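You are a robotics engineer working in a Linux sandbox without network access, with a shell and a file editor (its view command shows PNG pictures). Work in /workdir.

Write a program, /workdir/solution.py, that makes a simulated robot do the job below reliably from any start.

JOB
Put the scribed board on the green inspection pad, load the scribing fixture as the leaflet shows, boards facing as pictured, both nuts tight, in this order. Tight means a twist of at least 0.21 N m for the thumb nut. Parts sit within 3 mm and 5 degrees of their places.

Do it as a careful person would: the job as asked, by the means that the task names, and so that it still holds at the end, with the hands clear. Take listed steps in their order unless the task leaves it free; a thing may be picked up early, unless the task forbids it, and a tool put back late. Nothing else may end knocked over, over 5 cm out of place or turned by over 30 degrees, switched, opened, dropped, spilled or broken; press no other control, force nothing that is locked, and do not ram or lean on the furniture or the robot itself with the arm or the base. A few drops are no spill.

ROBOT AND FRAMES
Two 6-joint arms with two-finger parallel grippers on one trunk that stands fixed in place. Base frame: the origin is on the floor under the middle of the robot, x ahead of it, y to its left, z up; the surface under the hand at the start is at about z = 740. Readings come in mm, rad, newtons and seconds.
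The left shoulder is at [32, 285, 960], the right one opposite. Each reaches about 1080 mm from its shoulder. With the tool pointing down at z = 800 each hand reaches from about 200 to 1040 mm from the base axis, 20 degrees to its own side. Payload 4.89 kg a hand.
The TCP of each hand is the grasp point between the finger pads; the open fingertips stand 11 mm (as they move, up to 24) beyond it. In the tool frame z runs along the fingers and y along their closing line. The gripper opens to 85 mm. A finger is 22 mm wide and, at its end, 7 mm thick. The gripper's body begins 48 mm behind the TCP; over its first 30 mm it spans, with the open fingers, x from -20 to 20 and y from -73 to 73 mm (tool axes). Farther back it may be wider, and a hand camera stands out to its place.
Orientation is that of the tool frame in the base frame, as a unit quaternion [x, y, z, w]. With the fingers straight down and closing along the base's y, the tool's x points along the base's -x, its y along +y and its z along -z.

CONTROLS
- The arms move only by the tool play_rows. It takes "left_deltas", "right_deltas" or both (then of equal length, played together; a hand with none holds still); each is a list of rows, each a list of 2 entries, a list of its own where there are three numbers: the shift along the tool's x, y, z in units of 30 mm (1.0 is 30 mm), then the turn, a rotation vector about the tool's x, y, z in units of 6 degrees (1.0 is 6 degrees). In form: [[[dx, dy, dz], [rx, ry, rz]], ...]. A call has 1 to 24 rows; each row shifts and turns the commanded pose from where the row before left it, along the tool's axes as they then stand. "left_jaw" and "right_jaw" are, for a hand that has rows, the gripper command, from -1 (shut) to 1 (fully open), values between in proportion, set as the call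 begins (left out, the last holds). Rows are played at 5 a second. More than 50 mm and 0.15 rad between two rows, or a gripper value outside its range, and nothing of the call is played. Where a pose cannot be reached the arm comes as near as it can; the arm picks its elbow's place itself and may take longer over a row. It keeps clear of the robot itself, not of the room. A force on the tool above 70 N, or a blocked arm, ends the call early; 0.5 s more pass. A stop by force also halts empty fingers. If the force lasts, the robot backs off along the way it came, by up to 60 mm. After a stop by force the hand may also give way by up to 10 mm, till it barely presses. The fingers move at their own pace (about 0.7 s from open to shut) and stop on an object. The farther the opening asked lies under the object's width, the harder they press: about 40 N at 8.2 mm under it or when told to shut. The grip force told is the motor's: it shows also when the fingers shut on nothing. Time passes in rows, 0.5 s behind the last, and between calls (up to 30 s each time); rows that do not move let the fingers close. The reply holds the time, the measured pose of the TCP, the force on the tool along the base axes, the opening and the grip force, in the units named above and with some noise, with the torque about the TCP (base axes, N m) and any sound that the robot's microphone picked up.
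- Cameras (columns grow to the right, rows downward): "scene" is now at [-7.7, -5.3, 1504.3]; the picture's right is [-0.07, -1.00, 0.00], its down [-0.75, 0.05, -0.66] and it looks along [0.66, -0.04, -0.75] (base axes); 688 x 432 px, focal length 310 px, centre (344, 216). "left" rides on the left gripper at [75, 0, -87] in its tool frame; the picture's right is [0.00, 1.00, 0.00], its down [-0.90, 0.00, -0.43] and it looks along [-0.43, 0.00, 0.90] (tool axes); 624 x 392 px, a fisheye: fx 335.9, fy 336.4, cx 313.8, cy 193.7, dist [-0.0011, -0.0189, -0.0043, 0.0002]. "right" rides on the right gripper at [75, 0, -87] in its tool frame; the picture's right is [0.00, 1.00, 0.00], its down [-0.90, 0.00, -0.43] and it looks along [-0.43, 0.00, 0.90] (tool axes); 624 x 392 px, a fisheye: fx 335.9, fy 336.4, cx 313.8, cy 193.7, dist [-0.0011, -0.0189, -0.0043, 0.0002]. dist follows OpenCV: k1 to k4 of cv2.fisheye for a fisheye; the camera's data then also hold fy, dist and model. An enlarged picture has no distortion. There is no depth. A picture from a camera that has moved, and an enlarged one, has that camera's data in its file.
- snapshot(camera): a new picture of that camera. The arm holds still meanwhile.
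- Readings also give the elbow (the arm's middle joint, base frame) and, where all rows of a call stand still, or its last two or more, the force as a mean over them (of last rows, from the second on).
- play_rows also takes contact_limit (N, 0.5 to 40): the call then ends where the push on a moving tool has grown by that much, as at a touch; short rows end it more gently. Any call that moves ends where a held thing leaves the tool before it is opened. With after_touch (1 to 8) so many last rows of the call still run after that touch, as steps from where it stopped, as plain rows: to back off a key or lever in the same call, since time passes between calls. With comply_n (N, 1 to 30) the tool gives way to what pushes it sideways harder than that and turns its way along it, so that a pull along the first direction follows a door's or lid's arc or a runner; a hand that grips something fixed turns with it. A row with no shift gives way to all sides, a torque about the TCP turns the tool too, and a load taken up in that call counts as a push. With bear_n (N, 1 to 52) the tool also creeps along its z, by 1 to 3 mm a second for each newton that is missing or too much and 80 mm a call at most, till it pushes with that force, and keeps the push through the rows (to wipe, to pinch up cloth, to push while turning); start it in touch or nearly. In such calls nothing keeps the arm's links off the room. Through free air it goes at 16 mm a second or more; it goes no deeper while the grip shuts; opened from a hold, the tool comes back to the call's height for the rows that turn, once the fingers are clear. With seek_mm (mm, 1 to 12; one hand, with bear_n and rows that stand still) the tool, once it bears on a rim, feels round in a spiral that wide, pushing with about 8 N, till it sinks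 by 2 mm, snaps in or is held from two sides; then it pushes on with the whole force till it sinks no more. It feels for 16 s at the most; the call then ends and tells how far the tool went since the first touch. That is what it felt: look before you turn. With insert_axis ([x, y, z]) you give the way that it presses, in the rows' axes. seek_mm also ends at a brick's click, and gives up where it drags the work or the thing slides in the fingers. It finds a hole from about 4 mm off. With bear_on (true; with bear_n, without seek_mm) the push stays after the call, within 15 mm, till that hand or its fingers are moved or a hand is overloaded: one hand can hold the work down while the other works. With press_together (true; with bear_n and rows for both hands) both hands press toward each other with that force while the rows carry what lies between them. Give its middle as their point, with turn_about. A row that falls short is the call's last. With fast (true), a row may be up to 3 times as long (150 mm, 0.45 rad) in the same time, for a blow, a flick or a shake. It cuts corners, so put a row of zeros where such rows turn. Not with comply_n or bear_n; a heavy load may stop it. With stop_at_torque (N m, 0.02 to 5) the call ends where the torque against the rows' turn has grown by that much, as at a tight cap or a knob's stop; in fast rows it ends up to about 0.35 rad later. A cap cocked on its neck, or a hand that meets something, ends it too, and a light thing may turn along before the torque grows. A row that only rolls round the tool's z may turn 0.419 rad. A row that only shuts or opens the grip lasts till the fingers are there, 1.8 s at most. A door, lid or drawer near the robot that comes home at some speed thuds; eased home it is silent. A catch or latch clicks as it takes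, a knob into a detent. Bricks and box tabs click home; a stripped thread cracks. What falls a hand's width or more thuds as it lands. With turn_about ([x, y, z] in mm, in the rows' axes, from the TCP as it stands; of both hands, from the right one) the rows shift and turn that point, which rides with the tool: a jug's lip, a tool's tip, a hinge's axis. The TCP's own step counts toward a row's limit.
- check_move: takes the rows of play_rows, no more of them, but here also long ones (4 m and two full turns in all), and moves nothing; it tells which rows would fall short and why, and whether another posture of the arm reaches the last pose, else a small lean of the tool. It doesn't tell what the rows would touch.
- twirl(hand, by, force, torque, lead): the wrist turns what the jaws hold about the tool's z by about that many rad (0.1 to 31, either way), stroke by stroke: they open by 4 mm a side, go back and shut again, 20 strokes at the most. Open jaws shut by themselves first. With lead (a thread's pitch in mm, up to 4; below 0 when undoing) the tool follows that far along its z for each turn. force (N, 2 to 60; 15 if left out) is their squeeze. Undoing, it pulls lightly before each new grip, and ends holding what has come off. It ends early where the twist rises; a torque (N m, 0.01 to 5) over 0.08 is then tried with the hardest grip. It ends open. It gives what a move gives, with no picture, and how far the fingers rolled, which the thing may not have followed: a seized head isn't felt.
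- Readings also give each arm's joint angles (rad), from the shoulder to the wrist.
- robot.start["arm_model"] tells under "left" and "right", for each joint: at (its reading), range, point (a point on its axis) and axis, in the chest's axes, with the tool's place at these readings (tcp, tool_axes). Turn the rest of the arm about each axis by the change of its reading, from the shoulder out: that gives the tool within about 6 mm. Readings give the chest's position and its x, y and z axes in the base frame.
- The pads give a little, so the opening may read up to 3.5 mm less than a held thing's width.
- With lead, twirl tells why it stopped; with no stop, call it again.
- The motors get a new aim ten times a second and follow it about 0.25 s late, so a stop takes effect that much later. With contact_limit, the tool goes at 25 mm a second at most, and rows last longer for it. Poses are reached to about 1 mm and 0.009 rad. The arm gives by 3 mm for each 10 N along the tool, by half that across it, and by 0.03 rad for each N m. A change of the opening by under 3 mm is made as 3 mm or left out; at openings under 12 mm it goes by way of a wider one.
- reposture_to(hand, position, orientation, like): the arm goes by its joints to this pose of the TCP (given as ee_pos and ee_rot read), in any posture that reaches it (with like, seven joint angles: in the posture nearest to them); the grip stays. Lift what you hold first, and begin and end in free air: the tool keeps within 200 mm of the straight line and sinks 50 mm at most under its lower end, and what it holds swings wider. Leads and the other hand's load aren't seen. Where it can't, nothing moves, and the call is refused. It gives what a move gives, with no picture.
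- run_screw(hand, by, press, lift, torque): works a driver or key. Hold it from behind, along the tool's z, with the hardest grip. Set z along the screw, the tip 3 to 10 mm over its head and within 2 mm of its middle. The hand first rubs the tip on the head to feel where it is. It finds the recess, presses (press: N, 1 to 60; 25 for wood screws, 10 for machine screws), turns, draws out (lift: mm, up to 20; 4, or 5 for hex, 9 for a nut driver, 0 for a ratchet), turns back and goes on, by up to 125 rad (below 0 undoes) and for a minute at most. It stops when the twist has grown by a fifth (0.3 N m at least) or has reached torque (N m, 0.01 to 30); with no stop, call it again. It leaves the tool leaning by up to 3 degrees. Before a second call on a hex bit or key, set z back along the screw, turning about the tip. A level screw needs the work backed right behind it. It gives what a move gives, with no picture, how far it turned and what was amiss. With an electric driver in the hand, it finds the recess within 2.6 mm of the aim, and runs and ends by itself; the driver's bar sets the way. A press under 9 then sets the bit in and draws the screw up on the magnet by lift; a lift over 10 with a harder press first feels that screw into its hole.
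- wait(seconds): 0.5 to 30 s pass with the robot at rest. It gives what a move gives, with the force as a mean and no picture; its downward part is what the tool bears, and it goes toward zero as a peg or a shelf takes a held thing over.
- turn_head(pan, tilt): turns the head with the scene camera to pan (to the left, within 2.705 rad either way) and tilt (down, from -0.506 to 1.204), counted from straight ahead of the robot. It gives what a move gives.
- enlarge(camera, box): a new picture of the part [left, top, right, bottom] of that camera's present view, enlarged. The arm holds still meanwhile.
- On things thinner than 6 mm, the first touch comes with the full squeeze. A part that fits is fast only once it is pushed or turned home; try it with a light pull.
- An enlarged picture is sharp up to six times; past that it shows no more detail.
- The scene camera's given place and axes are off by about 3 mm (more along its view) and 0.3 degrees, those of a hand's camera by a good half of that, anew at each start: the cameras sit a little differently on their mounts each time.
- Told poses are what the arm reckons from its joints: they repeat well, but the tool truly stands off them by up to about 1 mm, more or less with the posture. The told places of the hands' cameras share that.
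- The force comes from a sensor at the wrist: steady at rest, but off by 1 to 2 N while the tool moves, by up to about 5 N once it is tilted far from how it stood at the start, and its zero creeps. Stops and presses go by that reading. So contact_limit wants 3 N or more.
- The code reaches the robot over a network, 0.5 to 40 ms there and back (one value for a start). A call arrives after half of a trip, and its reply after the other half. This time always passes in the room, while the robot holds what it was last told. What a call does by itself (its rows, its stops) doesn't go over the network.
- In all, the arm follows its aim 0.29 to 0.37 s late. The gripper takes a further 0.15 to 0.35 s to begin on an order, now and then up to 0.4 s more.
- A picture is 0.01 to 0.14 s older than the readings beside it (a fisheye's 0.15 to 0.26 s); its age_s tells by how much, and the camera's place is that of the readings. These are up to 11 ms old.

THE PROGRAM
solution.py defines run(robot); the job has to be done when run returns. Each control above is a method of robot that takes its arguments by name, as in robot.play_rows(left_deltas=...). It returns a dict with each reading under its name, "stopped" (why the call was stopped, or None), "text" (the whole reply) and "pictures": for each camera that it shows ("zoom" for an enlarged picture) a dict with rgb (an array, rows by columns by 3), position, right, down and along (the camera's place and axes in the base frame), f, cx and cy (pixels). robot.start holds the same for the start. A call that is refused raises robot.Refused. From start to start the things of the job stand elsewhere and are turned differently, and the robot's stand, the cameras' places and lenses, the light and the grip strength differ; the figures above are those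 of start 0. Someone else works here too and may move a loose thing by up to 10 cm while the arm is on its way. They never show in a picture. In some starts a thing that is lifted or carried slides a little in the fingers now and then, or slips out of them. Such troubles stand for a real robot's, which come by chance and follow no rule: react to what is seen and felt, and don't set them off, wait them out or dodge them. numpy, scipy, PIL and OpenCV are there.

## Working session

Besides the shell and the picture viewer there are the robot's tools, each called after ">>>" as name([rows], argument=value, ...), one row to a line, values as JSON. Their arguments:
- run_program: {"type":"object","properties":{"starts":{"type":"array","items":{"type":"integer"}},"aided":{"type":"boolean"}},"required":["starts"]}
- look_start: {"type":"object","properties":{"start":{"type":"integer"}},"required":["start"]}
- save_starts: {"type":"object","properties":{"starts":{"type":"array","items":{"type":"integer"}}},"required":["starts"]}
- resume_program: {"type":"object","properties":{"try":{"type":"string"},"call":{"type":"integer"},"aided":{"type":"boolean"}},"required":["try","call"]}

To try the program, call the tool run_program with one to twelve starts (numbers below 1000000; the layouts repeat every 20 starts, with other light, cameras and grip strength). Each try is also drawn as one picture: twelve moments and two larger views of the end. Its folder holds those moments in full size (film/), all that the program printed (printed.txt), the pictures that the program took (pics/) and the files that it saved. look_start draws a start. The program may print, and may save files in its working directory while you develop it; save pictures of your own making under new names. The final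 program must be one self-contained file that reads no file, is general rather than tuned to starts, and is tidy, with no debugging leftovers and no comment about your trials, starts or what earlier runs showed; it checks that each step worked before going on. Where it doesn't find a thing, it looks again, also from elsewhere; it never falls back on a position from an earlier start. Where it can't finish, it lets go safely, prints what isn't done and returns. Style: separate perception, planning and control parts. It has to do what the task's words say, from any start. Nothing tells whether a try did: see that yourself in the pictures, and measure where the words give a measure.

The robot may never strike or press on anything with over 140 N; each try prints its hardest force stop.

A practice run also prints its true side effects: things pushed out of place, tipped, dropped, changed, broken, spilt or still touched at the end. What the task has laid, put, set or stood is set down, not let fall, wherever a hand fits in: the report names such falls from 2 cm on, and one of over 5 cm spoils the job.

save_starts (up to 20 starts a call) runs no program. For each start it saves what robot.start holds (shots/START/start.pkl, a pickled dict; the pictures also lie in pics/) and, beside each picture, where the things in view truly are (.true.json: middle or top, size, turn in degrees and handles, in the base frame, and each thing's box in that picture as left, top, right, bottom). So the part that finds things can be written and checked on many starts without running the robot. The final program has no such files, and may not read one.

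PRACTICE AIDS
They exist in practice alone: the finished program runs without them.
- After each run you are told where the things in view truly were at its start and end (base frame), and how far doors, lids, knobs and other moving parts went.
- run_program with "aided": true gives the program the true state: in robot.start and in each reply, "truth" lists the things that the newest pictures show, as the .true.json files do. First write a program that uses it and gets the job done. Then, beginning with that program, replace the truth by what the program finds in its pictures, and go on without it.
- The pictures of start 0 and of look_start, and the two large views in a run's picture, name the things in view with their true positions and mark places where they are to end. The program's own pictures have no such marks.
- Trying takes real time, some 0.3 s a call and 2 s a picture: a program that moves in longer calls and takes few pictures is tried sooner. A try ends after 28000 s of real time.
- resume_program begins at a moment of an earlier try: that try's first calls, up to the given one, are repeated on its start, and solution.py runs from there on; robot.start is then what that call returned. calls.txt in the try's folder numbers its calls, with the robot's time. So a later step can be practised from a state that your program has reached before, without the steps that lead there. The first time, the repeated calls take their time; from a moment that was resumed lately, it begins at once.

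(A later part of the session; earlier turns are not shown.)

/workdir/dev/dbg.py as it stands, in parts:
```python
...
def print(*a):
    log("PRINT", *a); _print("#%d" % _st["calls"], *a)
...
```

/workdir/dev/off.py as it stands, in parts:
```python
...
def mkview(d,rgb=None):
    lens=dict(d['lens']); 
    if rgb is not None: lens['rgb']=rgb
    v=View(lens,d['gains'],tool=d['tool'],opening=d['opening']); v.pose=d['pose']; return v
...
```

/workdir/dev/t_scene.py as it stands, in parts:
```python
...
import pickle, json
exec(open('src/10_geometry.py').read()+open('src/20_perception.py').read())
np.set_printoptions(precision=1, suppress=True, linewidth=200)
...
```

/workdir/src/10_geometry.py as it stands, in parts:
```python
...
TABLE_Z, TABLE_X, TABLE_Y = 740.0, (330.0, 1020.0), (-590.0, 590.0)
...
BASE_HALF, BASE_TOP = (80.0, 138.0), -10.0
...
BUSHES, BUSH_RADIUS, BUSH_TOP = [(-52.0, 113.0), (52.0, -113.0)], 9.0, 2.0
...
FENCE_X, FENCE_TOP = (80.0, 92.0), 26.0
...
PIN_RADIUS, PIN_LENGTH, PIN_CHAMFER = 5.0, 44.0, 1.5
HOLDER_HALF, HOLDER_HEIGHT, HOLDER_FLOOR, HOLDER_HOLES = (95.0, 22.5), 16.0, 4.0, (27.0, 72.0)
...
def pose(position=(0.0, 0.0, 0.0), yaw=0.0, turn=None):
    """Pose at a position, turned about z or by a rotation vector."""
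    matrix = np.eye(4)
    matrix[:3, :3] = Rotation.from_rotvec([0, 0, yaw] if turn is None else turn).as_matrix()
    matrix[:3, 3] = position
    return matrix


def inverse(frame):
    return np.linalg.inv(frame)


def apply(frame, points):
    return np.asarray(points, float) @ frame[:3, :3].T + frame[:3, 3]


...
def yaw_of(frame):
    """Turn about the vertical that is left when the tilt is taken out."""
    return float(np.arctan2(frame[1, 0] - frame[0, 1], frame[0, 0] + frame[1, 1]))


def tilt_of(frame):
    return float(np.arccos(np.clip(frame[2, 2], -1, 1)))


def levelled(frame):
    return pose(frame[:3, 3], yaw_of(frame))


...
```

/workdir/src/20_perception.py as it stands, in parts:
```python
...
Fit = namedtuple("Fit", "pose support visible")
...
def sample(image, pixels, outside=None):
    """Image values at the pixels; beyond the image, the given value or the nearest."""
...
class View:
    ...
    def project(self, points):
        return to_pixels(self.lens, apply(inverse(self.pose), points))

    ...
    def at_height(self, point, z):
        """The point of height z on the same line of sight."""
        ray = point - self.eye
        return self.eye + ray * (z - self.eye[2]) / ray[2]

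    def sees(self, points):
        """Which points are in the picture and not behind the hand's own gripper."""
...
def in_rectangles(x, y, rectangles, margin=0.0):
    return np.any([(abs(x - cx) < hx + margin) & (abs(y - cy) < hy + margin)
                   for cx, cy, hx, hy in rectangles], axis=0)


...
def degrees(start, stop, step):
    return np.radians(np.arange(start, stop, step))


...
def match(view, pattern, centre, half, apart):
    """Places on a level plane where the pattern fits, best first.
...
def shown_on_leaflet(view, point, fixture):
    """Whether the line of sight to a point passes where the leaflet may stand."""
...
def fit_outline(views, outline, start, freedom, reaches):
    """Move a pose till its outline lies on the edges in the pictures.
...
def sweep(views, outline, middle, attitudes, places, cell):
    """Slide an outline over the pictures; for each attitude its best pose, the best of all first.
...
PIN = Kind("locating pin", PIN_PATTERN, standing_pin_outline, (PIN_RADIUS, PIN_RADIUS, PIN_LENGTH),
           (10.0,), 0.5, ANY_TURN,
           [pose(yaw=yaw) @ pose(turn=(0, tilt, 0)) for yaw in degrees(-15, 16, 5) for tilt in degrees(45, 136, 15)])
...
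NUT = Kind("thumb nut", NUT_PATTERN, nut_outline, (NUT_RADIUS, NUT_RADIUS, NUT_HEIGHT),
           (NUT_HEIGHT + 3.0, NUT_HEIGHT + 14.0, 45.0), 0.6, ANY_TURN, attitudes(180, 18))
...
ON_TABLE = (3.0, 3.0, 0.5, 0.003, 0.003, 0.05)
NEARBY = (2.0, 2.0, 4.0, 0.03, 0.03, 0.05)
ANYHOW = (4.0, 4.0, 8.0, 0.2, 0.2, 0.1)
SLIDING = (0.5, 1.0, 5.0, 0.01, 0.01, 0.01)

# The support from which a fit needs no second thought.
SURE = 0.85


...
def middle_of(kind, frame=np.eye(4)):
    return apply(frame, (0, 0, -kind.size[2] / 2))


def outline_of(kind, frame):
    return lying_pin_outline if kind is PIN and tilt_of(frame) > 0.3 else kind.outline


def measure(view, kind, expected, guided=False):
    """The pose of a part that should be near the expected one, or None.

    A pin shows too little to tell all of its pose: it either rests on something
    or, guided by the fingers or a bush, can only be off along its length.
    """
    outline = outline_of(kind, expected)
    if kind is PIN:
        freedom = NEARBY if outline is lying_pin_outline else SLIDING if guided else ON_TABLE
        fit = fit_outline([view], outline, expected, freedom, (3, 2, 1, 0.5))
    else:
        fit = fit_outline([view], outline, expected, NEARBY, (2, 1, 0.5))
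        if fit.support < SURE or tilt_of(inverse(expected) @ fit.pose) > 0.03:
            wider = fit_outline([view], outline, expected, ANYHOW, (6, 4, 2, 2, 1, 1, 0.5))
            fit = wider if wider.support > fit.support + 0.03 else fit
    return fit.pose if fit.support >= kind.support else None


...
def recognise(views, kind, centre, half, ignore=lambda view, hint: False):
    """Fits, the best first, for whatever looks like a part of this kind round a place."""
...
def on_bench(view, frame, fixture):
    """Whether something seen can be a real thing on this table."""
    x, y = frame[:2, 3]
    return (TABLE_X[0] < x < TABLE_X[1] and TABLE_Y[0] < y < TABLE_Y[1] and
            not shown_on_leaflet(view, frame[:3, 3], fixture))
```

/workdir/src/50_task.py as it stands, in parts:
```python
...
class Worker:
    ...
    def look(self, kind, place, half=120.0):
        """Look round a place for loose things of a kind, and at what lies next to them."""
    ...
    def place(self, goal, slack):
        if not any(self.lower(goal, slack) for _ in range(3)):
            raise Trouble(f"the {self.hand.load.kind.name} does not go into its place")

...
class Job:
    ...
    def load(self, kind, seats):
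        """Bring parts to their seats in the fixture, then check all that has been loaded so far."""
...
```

```bash
cd /workdir && cat dev/off.py dev/t_stray.py dev/tile.py dev/sum.py; ls runs | tail -30; ls runs/017* runs/018* runs/019* | grep '^s\|runs' | head -80; cat hooks/*.py
```

```text
import sys,os,pickle,glob,time,numpy as np,cv2
os.chdir('/workdir')
exec(''.join(open(f).read() for f in sorted(glob.glob('src/*.py'))))
from scipy.spatial.transform import Rotation
np.set_printoptions(precision=2, suppress=True, linewidth=220)
def P(f): return "[%.1f %.1f %.1f|t%.0f y%.0f]"%(*f[:3,3],np.degrees(tilt_of(f)),np.degrees(yaw_of(f)))
def mkview(d,rgb=None):
    lens=dict(d['lens']); 
    if rgb is not None: lens['rgb']=rgb
    v=View(lens,d['gains'],tool=d['tool'],opening=d['opening']); v.pose=d['pose']; return v
def draw(view,kind,frames,size=420,crop=None):
    im=np.clip(view.rgb,0,255).astype(np.uint8)[...,::-1].copy()
    for n,frame in enumerate(frames):
        for e in outline_of(kind,frame)(apply(inverse(frame),view.eye)):
            if len(e.points):
                for u,v in view.project(apply(frame,e.points)):
                    if abs(u)<2000 and abs(v)<2000: cv2.circle(im,(int(u*16),int(v*16)),14,(0,255,0) if n==0 else (0,0,255),-1,cv2.LINE_AA,4)
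    return cv2.resize(im,(size,size),interpolation=cv2.INTER_AREA)
def sheet(ims,cols,name='out/t.jpg'):
    ims=list(ims)+[np.zeros_like(ims[0])]*(-len(ims)%cols)
    cv2.imwrite(name,np.vstack([np.hstack(ims[i:i+cols]) for i in range(0,len(ims),cols)]),[cv2.IMWRITE_JPEG_QUALITY,85])
KN={'pin':PIN,'nut':NUT,'board':BOARD,'mask':MASK}
exec(open('/workdir/dev/off.py').read())
ims=[]
for f in sorted(glob.glob('runs/*/s[0-9]*_%s.pkl'%sys.argv[1])):
    d=pickle.load(open(f,'rb')); kind=KN[sys.argv[1]]; V=[mkview(v) for v in d['views']]; c=d['truth']
    placed=[p for k,p in d['placed'] if k==kind.name]
    bushes=[d['fixture']@pose((*b,2)) for b in BUSHES]
    def ignore(view,hint):
        return not on_bench(view,hint,d['fixture']) or kind is NUT and any(np.linalg.norm(view.at_height(hint[:3,3],b[2,3])-b[:3,3])<9 for b in bushes)
    print(f[5:],c)
    for views,centre,half in ((V[:2],d['guess'],120),(V[2:],c,15)):
        t=time.time(); fits=recognise(views,kind,centre,(half,half),ignore)
        print('   %.1fs'%(time.time()-t),['%.2f d%.1f t%.0f'%(x.support,np.linalg.norm(middle_of(kind,x.pose)-c),np.degrees(tilt_of(x.pose))) for x in fits], (middle_of(kind,fits[0].pose)-c) if fits else '')
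        ims.append(draw(views[0],kind,[x.pose for x in fits]))
sheet(ims,4)
import sys, cv2, numpy as np
# usage: tile.py out cols size files...
out=sys.argv[1]; cols=int(sys.argv[2]); sz=int(sys.argv[3]); ims=[]
for f in sys.argv[4:]:
    im=cv2.imread(f); k=sz/im.shape[1]; im=cv2.resize(im,None,fx=k,fy=k,interpolation=cv2.INTER_AREA if k<1 else cv2.INTER_CUBIC)
    cv2.putText(im,f.split('/')[-1][:-4],(5,16),0,0.5,(0,255,255),1); ims.append(im)
H=max(i.shape[0] for i in ims); W=max(i.shape[1] for i in ims)
ims=[cv2.copyMakeBorder(i,0,H-i.shape[0],0,W-i.shape[1],0) for i in ims]
while len(ims)%cols: ims.append(ims[0]*0)
cv2.imwrite(out,np.vstack([np.hstack(ims[i:i+cols]) for i in range(0,len(ims),cols)]))
import sys,re,glob
for d in sorted(glob.glob('/workdir/runs/%s*'%sys.argv[1])):
    try: L=open(d+'/log.txt').read().split('\n')
    except: continue
    print('==',d.split('/')[-1],L[-2][:14])
    last=''
    for l in L:
        if ' grasp ' in l: last=l[:110]
        if re.search('STOP|PRINT|SOUND',l) and 'Trying again: the left hand did not' not in l and 'Trying again: the right hand did not' not in l:
            print('  ',l.replace('; the commanded pose is now the measured one','')[:170], '| after', last.split(' grasp ')[-1][:12] if 'STOP' in l else '')
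005_start0
006_start0
006_start1
006_start2
006_start3
006_start4
006_start5
006_start6
006_start7
006_start8
006_start9
007_start0
008_start0
009_start0
010_start0
011_start1
011_start2
012_start1
012_start2
012_start3
012_start4
013_start3
014_start3
015_start3
016_start14
016_start16
016_start5
017_start14
018_start5
019_start16
runs/017_start14:
s335_pin.jpg
s335_pin.pkl
s361_pin.jpg
s361_pin.pkl
s390_nut.jpg
s390_nut.pkl
s416_nut.jpg
s416_nut.pkl
solution.py
state308.pkl
state335.pkl
state361.pkl
state390.pkl
runs/018_start5:
s349_pin.jpg
s349_pin.pkl
s375_pin.jpg
s375_pin.pkl
s402_nut.jpg
s402_nut.pkl
s429_nut.jpg
s429_nut.pkl
s455_mask.jpg
s455_mask.pkl
solution.py
state320.pkl
state349.pkl
state375.pkl
state402.pkl
state429.pkl
runs/019_start16:
s126_board.jpg
s126_board.pkl
s151_board.jpg
s151_board.pkl
s179_board.jpg
s179_board.pkl
s205_board.jpg
s205_board.pkl
s232_board.jpg
s232_board.pkl
s257_board.jpg
s257_board.pkl
solution.py
def _HOOK(job):
    w = job.right; h = w.hand
    def step():
        for f in FR:
            goal = w.fixture @ pose((*BUSHES[0], BASE_TOP + PIN_LENGTH))
            w.take(PIN, goal)
            _drop(w, raised(plan_placing(h.load, goal, h.arm, w.fixture), 24), f)
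            _sample(w, PIN, "pin")
        for f in FR:
            goal = w.fixture @ pose((*STUDS[0], 31))
            w.take(NUT, goal)
            _drop(w, raised(plan_placing(h.load, goal, h.arm, w.fixture), 20), f)
            _sample(w, NUT, "nut")
    job.steps = [("x", step)]
def _HOOK(job):
    w = job.left; h = w.hand
    def step():
        for n, f in ((0, 0.95), (1, 0.8), (3, 0.75), (5, 0.55), (2, 0.2), (4, 0.4)):
            goal = w.fixture @ pose((*NESTS[n], BOARD_THICKNESS))
            place = [b for b in w.bench.seen[BOARD.name] if b[1, 3] > 220][0]
            found = [b for b in w.look(BOARD, place[:3, 3]) if on_stand(b, w.fixture) or abs(b[2, 3] - 760) < 5 and tilt_of(b) < .08]
            w.pick(BOARD, found[0], goal)
            _drop(w, raised(plan_placing(h.load, goal, h.arm, w.fixture), 15), f)
            _sample(w, BOARD, "board")
    job.steps = [("x", step)]
def _HOOK(job):
    w = job.left; h = w.hand
    def step():
        goal = w.fixture @ pose((*NESTS[0], BOARD_THICKNESS))
        w.pick(BOARD, w.find(BOARD), goal)
        w.set_aside()
        part = job.bench.seen[BOARD.name][0]
        log("aside", P(part))
        for trial, (play, bear, lean, width, under) in enumerate(((6, 0, 0, 38, 0.7), (6, 8, 0, 38, 0.7), (6, 25, 0, 38, 1.5), (6, 0, 25, 38, 2), (6, 10, 25, 38, 2), (6, 25, 25, 38, 2), (6, 10, 45, 38, 2))):
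            log("TRIAL", play, bear, lean, under)
            part = levelled(w.inspect(BOARD, part))
            h.jaws(width + play)
            yaw = 0
            a = np.radians(lean)
            t = part @ pose((0, 0, -1.6 + 11 * np.sin(a)), yaw) @ pose(turn=(0, a, 0)) @ hand_pose((0, 0, tip_reach(width + play)))
            h.settle(raised(t, 8))
            h.feel(raised(t, -4), limit=3.0, step=1.0); h.rest()
            log("touch", h.pose[2, 3] - t[2, 3], h.force)
            if bear:
                h.follow([raised(h.pose, -bear * 0.25)], 1.0); h.rest()
                log("bear", h.pose[2, 3] - t[2, 3], h.force)
            h.jaws(width - under)
            log("closed", h.opening, h.grip_force, h.force, h.pose[2, 3] - t[2, 3])
            _savev(h.view(box_points(BOARD, part)), "pinch", BOARD, [])
            h.load = Load(BOARD, inverse(h.pose) @ part, width)
            h.aim = h.pose
            try:
                h.move([raised(h.aim, 25)], 4.5)
                log("lifted", h.opening, h.grip_force, h.force)
                w.check_load()
                h.move([shifted(h.aim, (0, 40, 0))], 20); h.move([shifted(h.aim, (0, -40, 0))], 20)
                p = w.check_load()
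                h.feel(raised(h.aim, -27), step=1.5); h.rest()
                part = h.pose @ h.load.pose
            except Trouble as e:
                log("fail", e)
            w.let_go()
            h.move([hand_pose(part[:3, 3] + (0, 0, 60), yaw_of(part))])
    job.steps = [("x", step)]
```

View /workdir/start0/pics/000_scene.png

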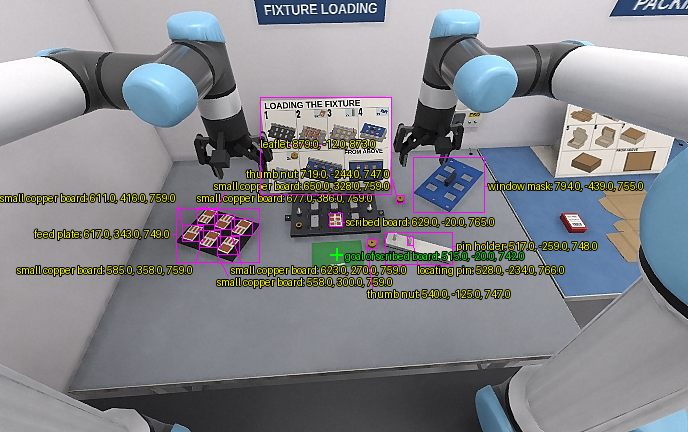

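```bash
cd /workdir && python3 dev/t_stray.py pin
```

```text
017_start14/s335_pin.pkl [ 510. -135.  745.]
   4.7s ['0.80 d4.2 t87', '0.77 d110.4 t97', '0.71 d117.4 t134', '0.65 d102.9 t69', '0.63 d108.9 t133', '0.61 d125.5 t134', '0.54 d100.4 t47', '0.50 d140.9 t62', '0.41 d15.7 t135'] [ 0.09 -0.35 -4.14]
   0.9s ['0.71 d0.6 t89'] [-0.45  0.   -0.4 ]
017_start14/s361_pin.pkl [573.  18. 754.]
   4.4s ['0.73 d104.0 t44', '0.62 d128.2 t134', '0.60 d101.9 t45', '0.60 d75.5 t105', '0.59 d62.9 t112', '0.54 d87.4 t47', '0.53 d129.8 t136', '0.53 d5.6 t68'] [-97.37 -35.68   7.61]
   0.9s ['0.55 d4.0 t71'] [ 2.04  0.15 -3.48]
018_start5/s349_pin.pkl [587.  -5. 759.]
   4.4s ['0.85 d4.9 t105', '0.62 d134.7 t137', '0.61 d65.4 t120', '0.55 d58.2 t44', '0.54 d30.0 t47', '0.53 d44.4 t76', '0.51 d89.3 t45', '0.47 d128.0 t133'] [-0.85  0.56 -4.84]
   0.9s ['0.72 d3.3 t93'] [-1.2   1.44 -2.74]
018_start5/s375_pin.pkl [ 627. -192.  745.]
   3.7s ['0.85 d213.4 t93', '0.65 d6.7 t71', '0.60 d186.0 t122', '0.57 d112.0 t112', '0.57 d176.7 t108', '0.56 d132.9 t111'] [138.78 162.06   0.99]
   0.9s ['0.92 d2.1 t88'] [-0.84  0.61 -1.77]
```

View /workdir/out/t.jpg

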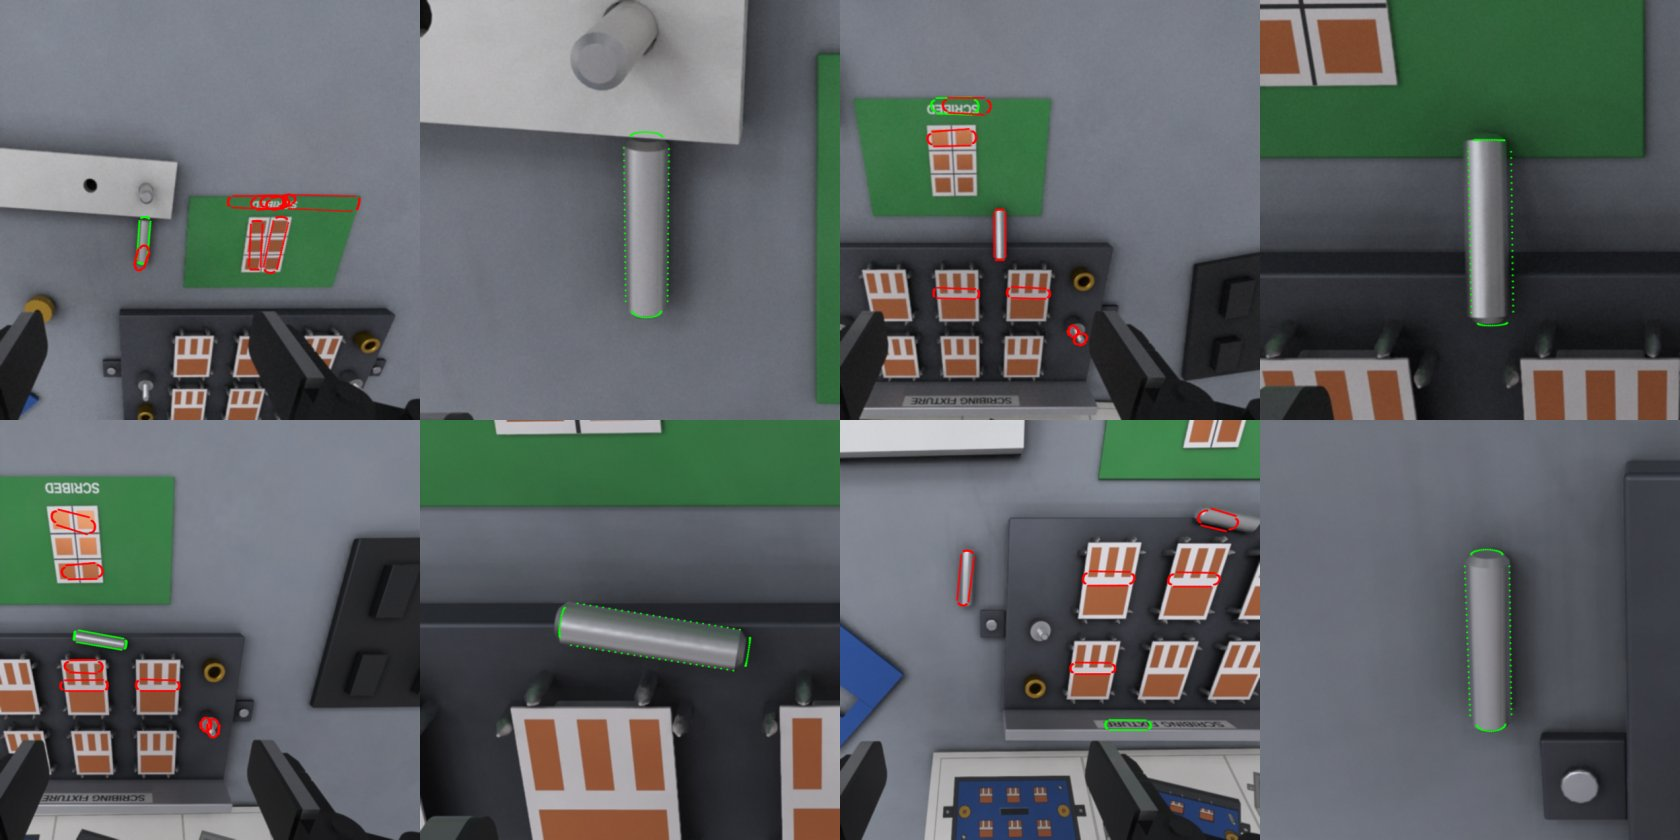

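```bash
cd /workdir && cat > dev/t_steel.py <<'EOF'
exec(open('/workdir/dev/off.py').read())
def steel(views, frame):
    out=[]
    for view in views:
        eye = apply(inverse(frame), view.eye)
        angle, depth = np.meshgrid(np.arctan2(eye[1], eye[0]) + np.linspace(-0.9, 0.9, 9), np.arange(4, PIN_LENGTH - 3, 1.5))
        pts = apply(frame, np.stack([PIN_RADIUS*np.cos(angle), PIN_RADIUS*np.sin(angle), -depth], -1))
        if view.sees(pts).mean()<0.7: continue
        colours = sample(view.rgb, view.project(pts)); grey = colours.mean(-1)
        profile=np.median(grey,0)
        even = abs(grey-profile)<0.15*profile
        colourless=np.ptp(colours,axis=-1)<0.2*grey
        out.append((round(even.mean(),2),round(colourless.mean(),2),profile.round().astype(int).tolist()))
    return out
for f in sorted(glob.glob('runs/*/s[0-9]*_pin.pkl')):
    d=pickle.load(open(f,'rb')); kind=PIN; V=[mkview(v) for v in d['views']]; c=d['truth']
    print(f[5:],c)
    for views,centre,half in ((V[:2],d['guess'],120),(V[2:],c,15)):
        fits=recognise(views,kind,centre,(half,half),lambda view,hint: not on_bench(view,hint,d['fixture']))
        for x in fits: print('   %.2f d%.1f t%.0f'%(x.support,np.linalg.norm(middle_of(kind,x.pose)-c),np.degrees(tilt_of(x.pose))), str(steel(views,x.pose)).replace('np.float64',''))
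        print()
EOF
python3 dev/t_steel.py
```

```text
017_start14/s335_pin.pkl [ 510. -135.  745.]
   0.80 d4.2 t87 [((1.0), (1.0), [103, 129, 153, 154, 147, 136, 124, 114, 103]), ((1.0), (1.0), [144, 156, 154, 148, 136, 123, 108, 93, 80])]
   0.77 d110.4 t97 [((0.61), (0.28), [104, 95, 95, 95, 94, 95, 94, 96, 120]), ((0.65), (0.24), [93, 92, 91, 92, 92, 92, 91, 90, 91])]
   0.71 d117.4 t134 [((0.77), (0.47), [82, 82, 85, 119, 148, 141, 147, 140, 156]), ((0.79), (0.47), [78, 78, 79, 100, 153, 142, 157, 136, 145])]
   0.65 d102.9 t69 [((0.59), (0.25), [131, 105, 94, 94, 94, 93, 93, 94, 105]), ((0.6), (0.24), [91, 92, 91, 92, 92, 91, 91, 91, 95])]
   0.63 d108.9 t133 [((0.81), (0.5), [82, 82, 83, 94, 142, 142, 168, 152, 156]), ((0.67), (0.36), [79, 78, 77, 82, 128, 128, 138, 137, 133])]
   0.61 d125.5 t134 [((0.71), (0.33), [82, 82, 82, 82, 94, 140, 143, 148, 152]), ((0.66), (0.4), [81, 79, 80, 80, 93, 128, 147, 149, 142])]
   0.54 d100.4 t47 [((0.58), (0.23), [82, 81, 81, 83, 84, 95, 89, 99, 121]), ((0.8), (0.13), [77, 76, 76, 77, 78, 77, 77, 77, 77])]
   0.50 d140.9 t62 [((0.93), (0.06), [80, 81, 80, 80, 80, 80, 80, 81, 80]), ((0.58), (0.22), [83, 80, 79, 80, 105, 94, 83, 112, 115])]
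   0.41 d15.7 t135 [((0.55), (1.0), [99, 110, 118, 116, 117, 114, 101, 96, 88]), ((0.65), (1.0), [107, 117, 125, 132, 134, 116, 105, 105, 105])]

   0.71 d0.6 t89 [((1.0), (1.0), [125, 162, 162, 154, 145, 137, 125, 116, 90]), ((1.0), (1.0), [91, 117, 145, 146, 137, 131, 123, 116, 100])]

017_start14/s361_pin.pkl [573.  18. 754.]
   0.73 d104.0 t44 [((0.76), (0.44), [86, 83, 83, 100, 170, 144, 165, 144, 157]), ((0.75), (0.43), [87, 86, 87, 129, 163, 145, 162, 138, 171])]
   0.62 d128.2 t134 [((0.58), (1.0), [192, 177, 123, 90, 85, 84, 83, 81, 84]), ((0.49), (1.0), [98, 98, 97, 98, 96, 88, 82, 97, 115])]
   0.60 d101.9 t45 [((0.71), (0.4), [85, 83, 82, 91, 162, 148, 153, 134, 152]), ((0.8), (0.47), [87, 86, 86, 105, 164, 158, 171, 158, 166])]
   0.60 d75.5 t105 [((0.71), (0.69), [99, 100, 102, 107, 149, 160, 162, 162, 161]), ((0.74), (0.77), [100, 110, 112, 149, 177, 180, 179, 176, 162])]
   0.59 d62.9 t112 [((0.67), (0.69), [94, 93, 105, 113, 139, 158, 159, 158, 157]), ((0.73), (0.76), [103, 99, 97, 124, 160, 167, 167, 166, 157])]
   0.54 d87.4 t47 [((0.72), (0.25), [133, 132, 130, 128, 126, 125, 123, 121, 120]), ((0.46), (0.16), [126, 124, 124, 123, 121, 120, 119, 119, 121])]
   0.53 d129.8 t136 [((0.7), (1.0), [55, 51, 52, 53, 52, 50, 49, 50, 64]), ((0.99), (1.0), [48, 48, 49, 50, 51, 51, 51, 51, 52])]
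   0.53 d5.6 t68 [((0.99), (1.0), [102, 112, 125, 159, 205, 211, 183, 136, 99]), ((0.96), (1.0), [60, 82, 99, 113, 130, 171, 213, 220, 201])]

   0.55 d4.0 t71 [((0.91), (0.99), [50, 67, 97, 101, 107, 129, 175, 195, 185]), ((0.84), (1.0), [122, 126, 139, 188, 211, 227, 182, 121, 85])]

018_start5/s349_pin.pkl [587.  -5. 759.]
   0.85 d4.9 t105 [((1.0), (1.0), [90, 97, 116, 155, 209, 164, 129, 119, 103]), ((0.96), (1.0), [86, 93, 106, 151, 212, 207, 147, 127, 115])]
   0.62 d134.7 t137 [((0.67), (1.0), [188, 183, 130, 102, 99, 103, 105, 106, 101]), ((0.4), (1.0), [87, 93, 98, 97, 100, 98, 96, 97, 98])]
   0.61 d65.4 t120 [((0.74), (0.73), [101, 102, 118, 137, 170, 173, 173, 172, 168]), ((0.68), (0.76), [109, 107, 101, 108, 158, 172, 172, 172, 172])]
   0.55 d58.2 t44 [((0.74), (0.24), [124, 123, 121, 120, 118, 117, 116, 115, 116]), ((0.69), (0.22), [116, 116, 116, 115, 114, 113, 112, 112, 113])]
   0.54 d30.0 t47 [((0.68), (0.5), [186, 185, 153, 105, 100, 100, 102, 100, 105]), ((0.73), (0.56), [187, 193, 170, 112, 103, 101, 101, 103, 106])]
   0.53 d44.4 t76 [((0.68), (0.74), [120, 124, 111, 118, 173, 179, 178, 178, 174]), ((0.8), (0.71), [103, 105, 107, 122, 176, 188, 187, 187, 187])]
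   0.51 d89.3 t45 [((0.75), (0.27), [170, 168, 164, 162, 161, 159, 157, 156, 155]), ((0.69), (0.22), [135, 135, 135, 135, 135, 134, 133, 133, 133])]
   0.47 d128.0 t133 [((0.52), (1.0), [47, 57, 92, 116, 125, 128, 160, 145, 114]), ((0.44), (1.0), [97, 73, 51, 50, 50, 50, 51, 52, 85])]

   0.72 d3.3 t93 [((1.0), (1.0), [79, 89, 101, 129, 163, 161, 134, 136, 120]), ((1.0), (0.99), [79, 87, 105, 157, 166, 144, 126, 123, 105])]

018_start5/s375_pin.pkl [ 627. -192.  745.]
   0.85 d213.4 t93 [((0.74), (1.0), [120, 108, 95, 88, 94, 95, 125, 117, 106]), ((0.74), (1.0), [113, 112, 91, 92, 101, 93, 111, 115, 104])]
   0.65 d6.7 t71 [((0.8), (1.0), [99, 104, 125, 172, 185, 177, 158, 132, 121]), ((0.99), (1.0), [169, 193, 192, 186, 153, 129, 114, 101, 91])]
   0.60 d186.0 t122 [((0.98), (1.0), [148, 150, 146, 137, 124, 102, 66, 29, 17]), ((0.88), (1.0), [198, 195, 174, 148, 130, 111, 76, 35, 24])]
   0.57 d112.0 t112 [((0.75), (0.76), [130, 120, 145, 184, 217, 216, 216, 215, 214]), ((0.72), (0.75), [154, 134, 133, 183, 221, 221, 220, 220, 220])]
   0.57 d176.7 t108 [((0.75), (0.78), [116, 124, 125, 178, 213, 213, 213, 213, 213]), ((0.69), (0.76), [132, 143, 163, 178, 224, 224, 223, 223, 223])]
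   0.56 d132.9 t111 [((0.72), (0.75), [108, 126, 116, 154, 199, 203, 203, 203, 199]), ((0.72), (0.74), [132, 115, 117, 127, 193, 200, 200, 199, 199])]

   0.92 d2.1 t88 [((1.0), (1.0), [115, 147, 150, 148, 139, 128, 107, 94, 69]), ((1.0), (1.0), [102, 127, 151, 160, 159, 152, 135, 122, 99])]
```

```bash
cd /workdir && python3 - <<'EOF'
import re
p='src/20_perception.py'; s=open(p).read()
a=s.index('def measure(view, kind, expected'); 
new='''def steel_share(view, pin):
    """The share of a lying pin's face that is grey, and the same all along it."""
    x, y, _ = apply(inverse(pin), view.eye)
    angle, depth = np.meshgrid(np.arctan2(y, x) + np.linspace(-0.9, 0.9, 9), np.arange(4, PIN_LENGTH - 3, 1.5))
    points = apply(pin, np.stack([PIN_RADIUS * np.cos(angle), PIN_RADIUS * np.sin(angle), -depth], -1))
    colours = sample(view.rgb, view.project(points))
    grey = colours.mean(-1)
    plain = (abs(grey / np.median(grey, axis=0) - 1) < 0.15) & (np.ptp(colours, axis=-1) < 0.2 * grey)
    return np.mean(plain | ~view.sees(points))


def fit_part(views, kind, start, freedom, reaches):
    """Fit a part's outline; a lying pin, whose edges are faint, is told by its plain face."""
    fit = fit_outline(views, outline_of(kind, start), start, freedom, reaches)
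    if outline_of(kind, start) is lying_pin_outline:
        plain = np.mean([steel_share(view, fit.pose) for view in views]) > 0.8
        return fit._replace(support=min(1.25 * fit.support, 1.0) * plain)
    return fit


def measure(view, kind, expected, guided=False):
    """The pose of a part that should be near the expected one, or None.

    A pin shows too little to tell all of its pose: it either rests on something
    or, guided by the fingers or a bush, can only be off along its length.
    """
    if kind is PIN:
        freedom = NEARBY if tilt_of(expected) > LYING else SLIDING if guided else ON_TABLE
        fit = fit_part([view], kind, expected, freedom, (3, 2, 1, 0.5))
    else:
        fit = fit_part([view], kind, expected, NEARBY, (2, 1, 0.5))
        if fit.support < SURE or tilt_of(inverse(expected) @ fit.pose) > 0.03:
            wider = fit_part([view], kind, expected, ANYHOW, (6, 4, 2, 2, 1, 1, 0.5))
            fit = wider if wider.support > fit.support + 0.03 else fit
    return fit.pose if fit.support >= kind.support else None


def explain(views, view, kind, hint):
    """The best fit for a pattern found in one of the views: lying level if it does, else anyhow."""
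    def starts():
        if kind is not PIN:
            for height in kind.heights:
                yield pose(view.at_height(hint[:3, 3], TABLE_Z + height), yaw_of(hint))
        cell = max(1.5, 0.035 * kind.size[1])
        places = np.array([view.at_height(hint[:3, 3], z) for z in np.arange(TABLE_Z + 2, TABLE_Z + 52, 2.5 * cell)])
        turns = [pose(yaw=yaw_of(hint)) @ turn for turn in kind.attitudes]
        outline = lying_pin_outline if kind is PIN else kind.outline
        for found in sweep(views, outline, middle_of(kind), turns, places, cell)[:8]:
            yield found.pose

    best = Fit(hint, 0.0, 0.0)
    for start in starts():
        fit = fit_part(views, kind, start, ANYHOW if kind.attitudes else ON_TABLE, (4, 3, 2, 1, 0.6))
        if TABLE_Z - 6 < middle_of(kind, fit.pose)[2] < TABLE_Z + 70:
            best = max(best, fit._replace(support=fit.support * min(fit.visible / 0.75, 1)), key=lambda f: f.support)
        if best.support > 0.92:
            break
    return best


def covers(view, kind, part, hint):
    """Whether a part accounts for a pattern found in a view."""
    middle = middle_of(kind, part)
    offset = apply(inverse(part), view.at_height(hint[:3, 3], middle[2])) - middle_of(kind)
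    return np.all(abs(offset) < np.array(kind.size) * (1, 1, 0.5) + 5)


def on_bench(view, frame, fixture):
    """Whether something seen can be a real thing on this table."""
    x, y = frame[:2, 3]
    return (TABLE_X[0] < x < TABLE_X[1] and TABLE_Y[0] < y < TABLE_Y[1] and
            not shown_on_leaflet(view, frame[:3, 3], fixture))


def is_decoy(view, kind, hint, fixture):
    """Whether a pattern is a picture on the leaflet, a brass bush or the steel of fence or studs."""
    def on_fixture(height):
        return apply(inverse(fixture), view.at_height(hint[:3, 3], fixture[2, 3] + height))[:2]

    if kind is NUT and np.linalg.norm(on_fixture(BUSH_TOP) - np.array(BUSHES), axis=1).min() < BUSH_RADIUS:
        return True
    if kind is PIN and in_rectangles(*on_fixture(FENCE_TOP / 2), [(np.mean(FENCE_X), 0, 14, BASE_HALF[1])]):
        return True
    return not on_bench(view, hint, fixture)


def recognise(views, kind, centre, half, fixture):
    """Fits, the best first, for whatever looks like a part of this kind round a place."""
    level, apart = (*centre[:2], TABLE_Z + kind.heights[0]), max(1.4 * min(kind.size[:2]), 12)
    hints = [(found, view) for view in views for found in match(view, kind.pattern, level, (half, half), apart)[:12]]
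    fits, doubts = [], 0
    for (_, hint), view in sorted(hints, key=lambda pair: -pair[0].score):
        if (doubts < 5 and view.sees(hint[:3, 3]) and not is_decoy(view, kind, hint, fixture) and
                not any(covers(view, kind, fit.pose, hint) for fit in fits)):
            fits.append(explain(views, view, kind, hint))
            doubts += fits[-1].support < kind.support
    return sorted(fits, key=lambda fit: -fit.support)


def standing_pins(views, holders, guesses):
    """Fits for pins that stand in the holes of a holder, or about where they are guessed to be."""
    holes = [pose(apply(holder, (side * along, 0, HOLDER_FLOOR + PIN_LENGTH - HOLDER_HEIGHT)))
             for holder in holders for side in (-1, 1) for along in HOLDER_HOLES]
    fits = ([fit_part(views, PIN, hole, (1, 1, 1, 0.02, 0.02, 0.001), (2, 1, 0.6)) for hole in holes] +
            [fit_part(views, PIN, levelled(guess), (2, 2, 3, 0.02, 0.02, 0.001), (3, 2, 1, 0.6))
             for guess in guesses if tilt_of(guess) < LYING])
    return [fit for fit in fits if fit.support >= PIN.support and fit.visible > 0.5]

'''
s=s[:a]+new
s=s.replace('''# The support from which a fit needs no second thought.
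SURE = 0.85
''','''# The support from which a fit needs no second thought, and from which it is worth a closer look.
SURE, DOUBTFUL = 0.85, 0.45
# The tilts from which a part counts as askew, and a pin as lying.
ASKEW, LYING = 0.07, 0.3
''')
s=s.replace("return lying_pin_outline if kind is PIN and tilt_of(frame) > 0.3 else kind.outline","return lying_pin_outline if kind is PIN and tilt_of(frame) > LYING else kind.outline")
open(p,'w').write(s)

p='dev/t_stray.py'; s=open(p).read()
s=re.sub(r"    placed=.*?    print\(f\[5", "    print(f[5", s, flags=re.S).replace("recognise(views,kind,centre,(half,half),ignore)","recognise(views,kind,centre,half,d['fixture'])")
open(p,'w').write(s)
EOF
for k in pin nut board mask; do python3 dev/t_stray.py $k; done
```

```text
017_start14/s335_pin.pkl [ 510. -135.  745.]
   3.2s ['1.00 d4.2 t87', '0.00 d121.0 t0', '0.00 d109.7 t0', '0.00 d132.4 t0', '0.00 d114.6 t0', '0.00 d115.0 t0'] [ 0.09 -0.35 -4.14]
   1.0s ['0.89 d0.6 t89'] [-0.45  0.   -0.4 ]
017_start14/s361_pin.pkl [573.  18. 754.]
   4.3s ['0.86 d114.0 t138', '0.66 d5.6 t68', '0.00 d105.4 t0', '0.00 d110.2 t0', '0.00 d146.0 t0', '0.00 d73.7 t0', '0.00 d70.9 t0'] [83.85 74.05 22.12]
   0.9s ['0.69 d4.0 t71'] [ 2.04  0.15 -3.48]
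018_start5/s349_pin.pkl [587.  -5. 759.]
   3.5s ['0.92 d6.9 t72', '0.00 d140.6 t0', '0.00 d152.7 t0', '0.00 d74.7 t0', '0.00 d71.5 t0', '0.00 d59.6 t0'] [-4.23  1.52  5.25]
   0.9s ['0.90 d3.3 t93'] [-1.2   1.44 -2.74]
018_start5/s375_pin.pkl [ 627. -192.  745.]
   4.2s ['0.81 d6.7 t71', '0.75 d186.0 t122', '0.00 d116.2 t0', '0.00 d176.9 t0', '0.00 d176.9 t0', '0.00 d138.8 t0', '0.00 d127.9 t0'] [ 0.26 -1.7  -6.5 ]
   0.8s ['1.00 d2.1 t88'] [-0.84  0.61 -1.77]
017_start14/s390_nut.pkl [ 597. -192.  753.]
   1.4s ['0.79 d2.4 t90'] [-0.23 -1.25 -2.03]
   1.5s ['0.82 d1.8 t90'] [-1.05 -0.86  1.11]
017_start14/s416_nut.pkl [557. -59. 749.]
   1.3s ['0.86 d1.0 t179'] [-0.58  0.39 -0.77]
   1.5s ['0.56 d1.0 t177'] [-0.2   0.42 -0.83]
018_start5/s402_nut.pkl [ 517. -130.  747.]
   1.4s ['0.83 d1.1 t7'] [-0.58  0.78 -0.57]
   0.0s ['0.93 d1.1 t0'] [-0.99  0.42  0.19]
018_start5/s429_nut.pkl [632.  45. 779.]
   1.3s ['0.62 d1.9 t91'] [-1.81  0.21 -0.45]
   1.4s ['0.65 d1.8 t90'] [-1.61  0.74 -0.05]
019_start16/s126_board.pkl [739.  -6. 768.]
   0.3s ['1.00 d1.9 t7'] [-0.11 -1.9  -0.21]
   2.0s ['0.81 d1.3 t7'] [ 0.27 -1.28  0.21]
019_start16/s151_board.pkl [712.  87. 769.]
   0.3s ['1.00 d1.5 t1', '1.00 d98.4 t7'] [ 0.09 -1.45  0.41]
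   0.2s ['1.00 d1.4 t0'] [ 0.12 -1.38  0.26]
019_start16/s179_board.pkl [675.  65. 770.]
   3.8s ['1.00 d1.3 t3', '1.00 d97.5 t7', '0.86 d43.0 t0', '0.41 d112.7 t1'] [-0.29 -1.07 -0.6 ]
   0.2s ['1.00 d1.1 t2'] [-0.2  -1.01  0.39]
019_start16/s205_board.pkl [674. 211. 747.]
   7.3s ['1.00 d1.0 t12', '0.86 d133.4 t0', '0.62 d26.0 t24', '0.58 d137.0 t2', '0.41 d25.1 t11'] [ 0.33 -0.95  0.11]
   0.2s ['0.94 d1.8 t12'] [ 1.09 -0.81 -1.21]
019_start16/s232_board.pkl [619. 345. 757.]
   2.0s ['1.00 d63.4 t0', '1.00 d1.8 t15', '1.00 d146.1 t13', '0.43 d120.8 t13'] [52.59 35.38  1.81]
   0.2s ['0.92 d1.6 t15'] [ 0.85 -1.36 -0.22]
019_start16/s257_board.pkl [674. 276. 755.]
   7.3s ['1.00 d1.8 t18', '1.00 d66.7 t12', '1.00 d87.1 t15', '0.62 d91.9 t22', '0.45 d181.9 t5', '0.45 d41.3 t11', '0.43 d109.6 t15'] [ 0.29 -0.75 -1.6 ]
   0.2s ['1.00 d1.2 t18'] [-0.66 -0.76  0.57]
018_start5/s455_mask.pkl [ 655. -187.  786.]
   4.9s ['1.00 d13.1 t22'] [  2.32   3.62 -12.33]
   0.3s [] 
```

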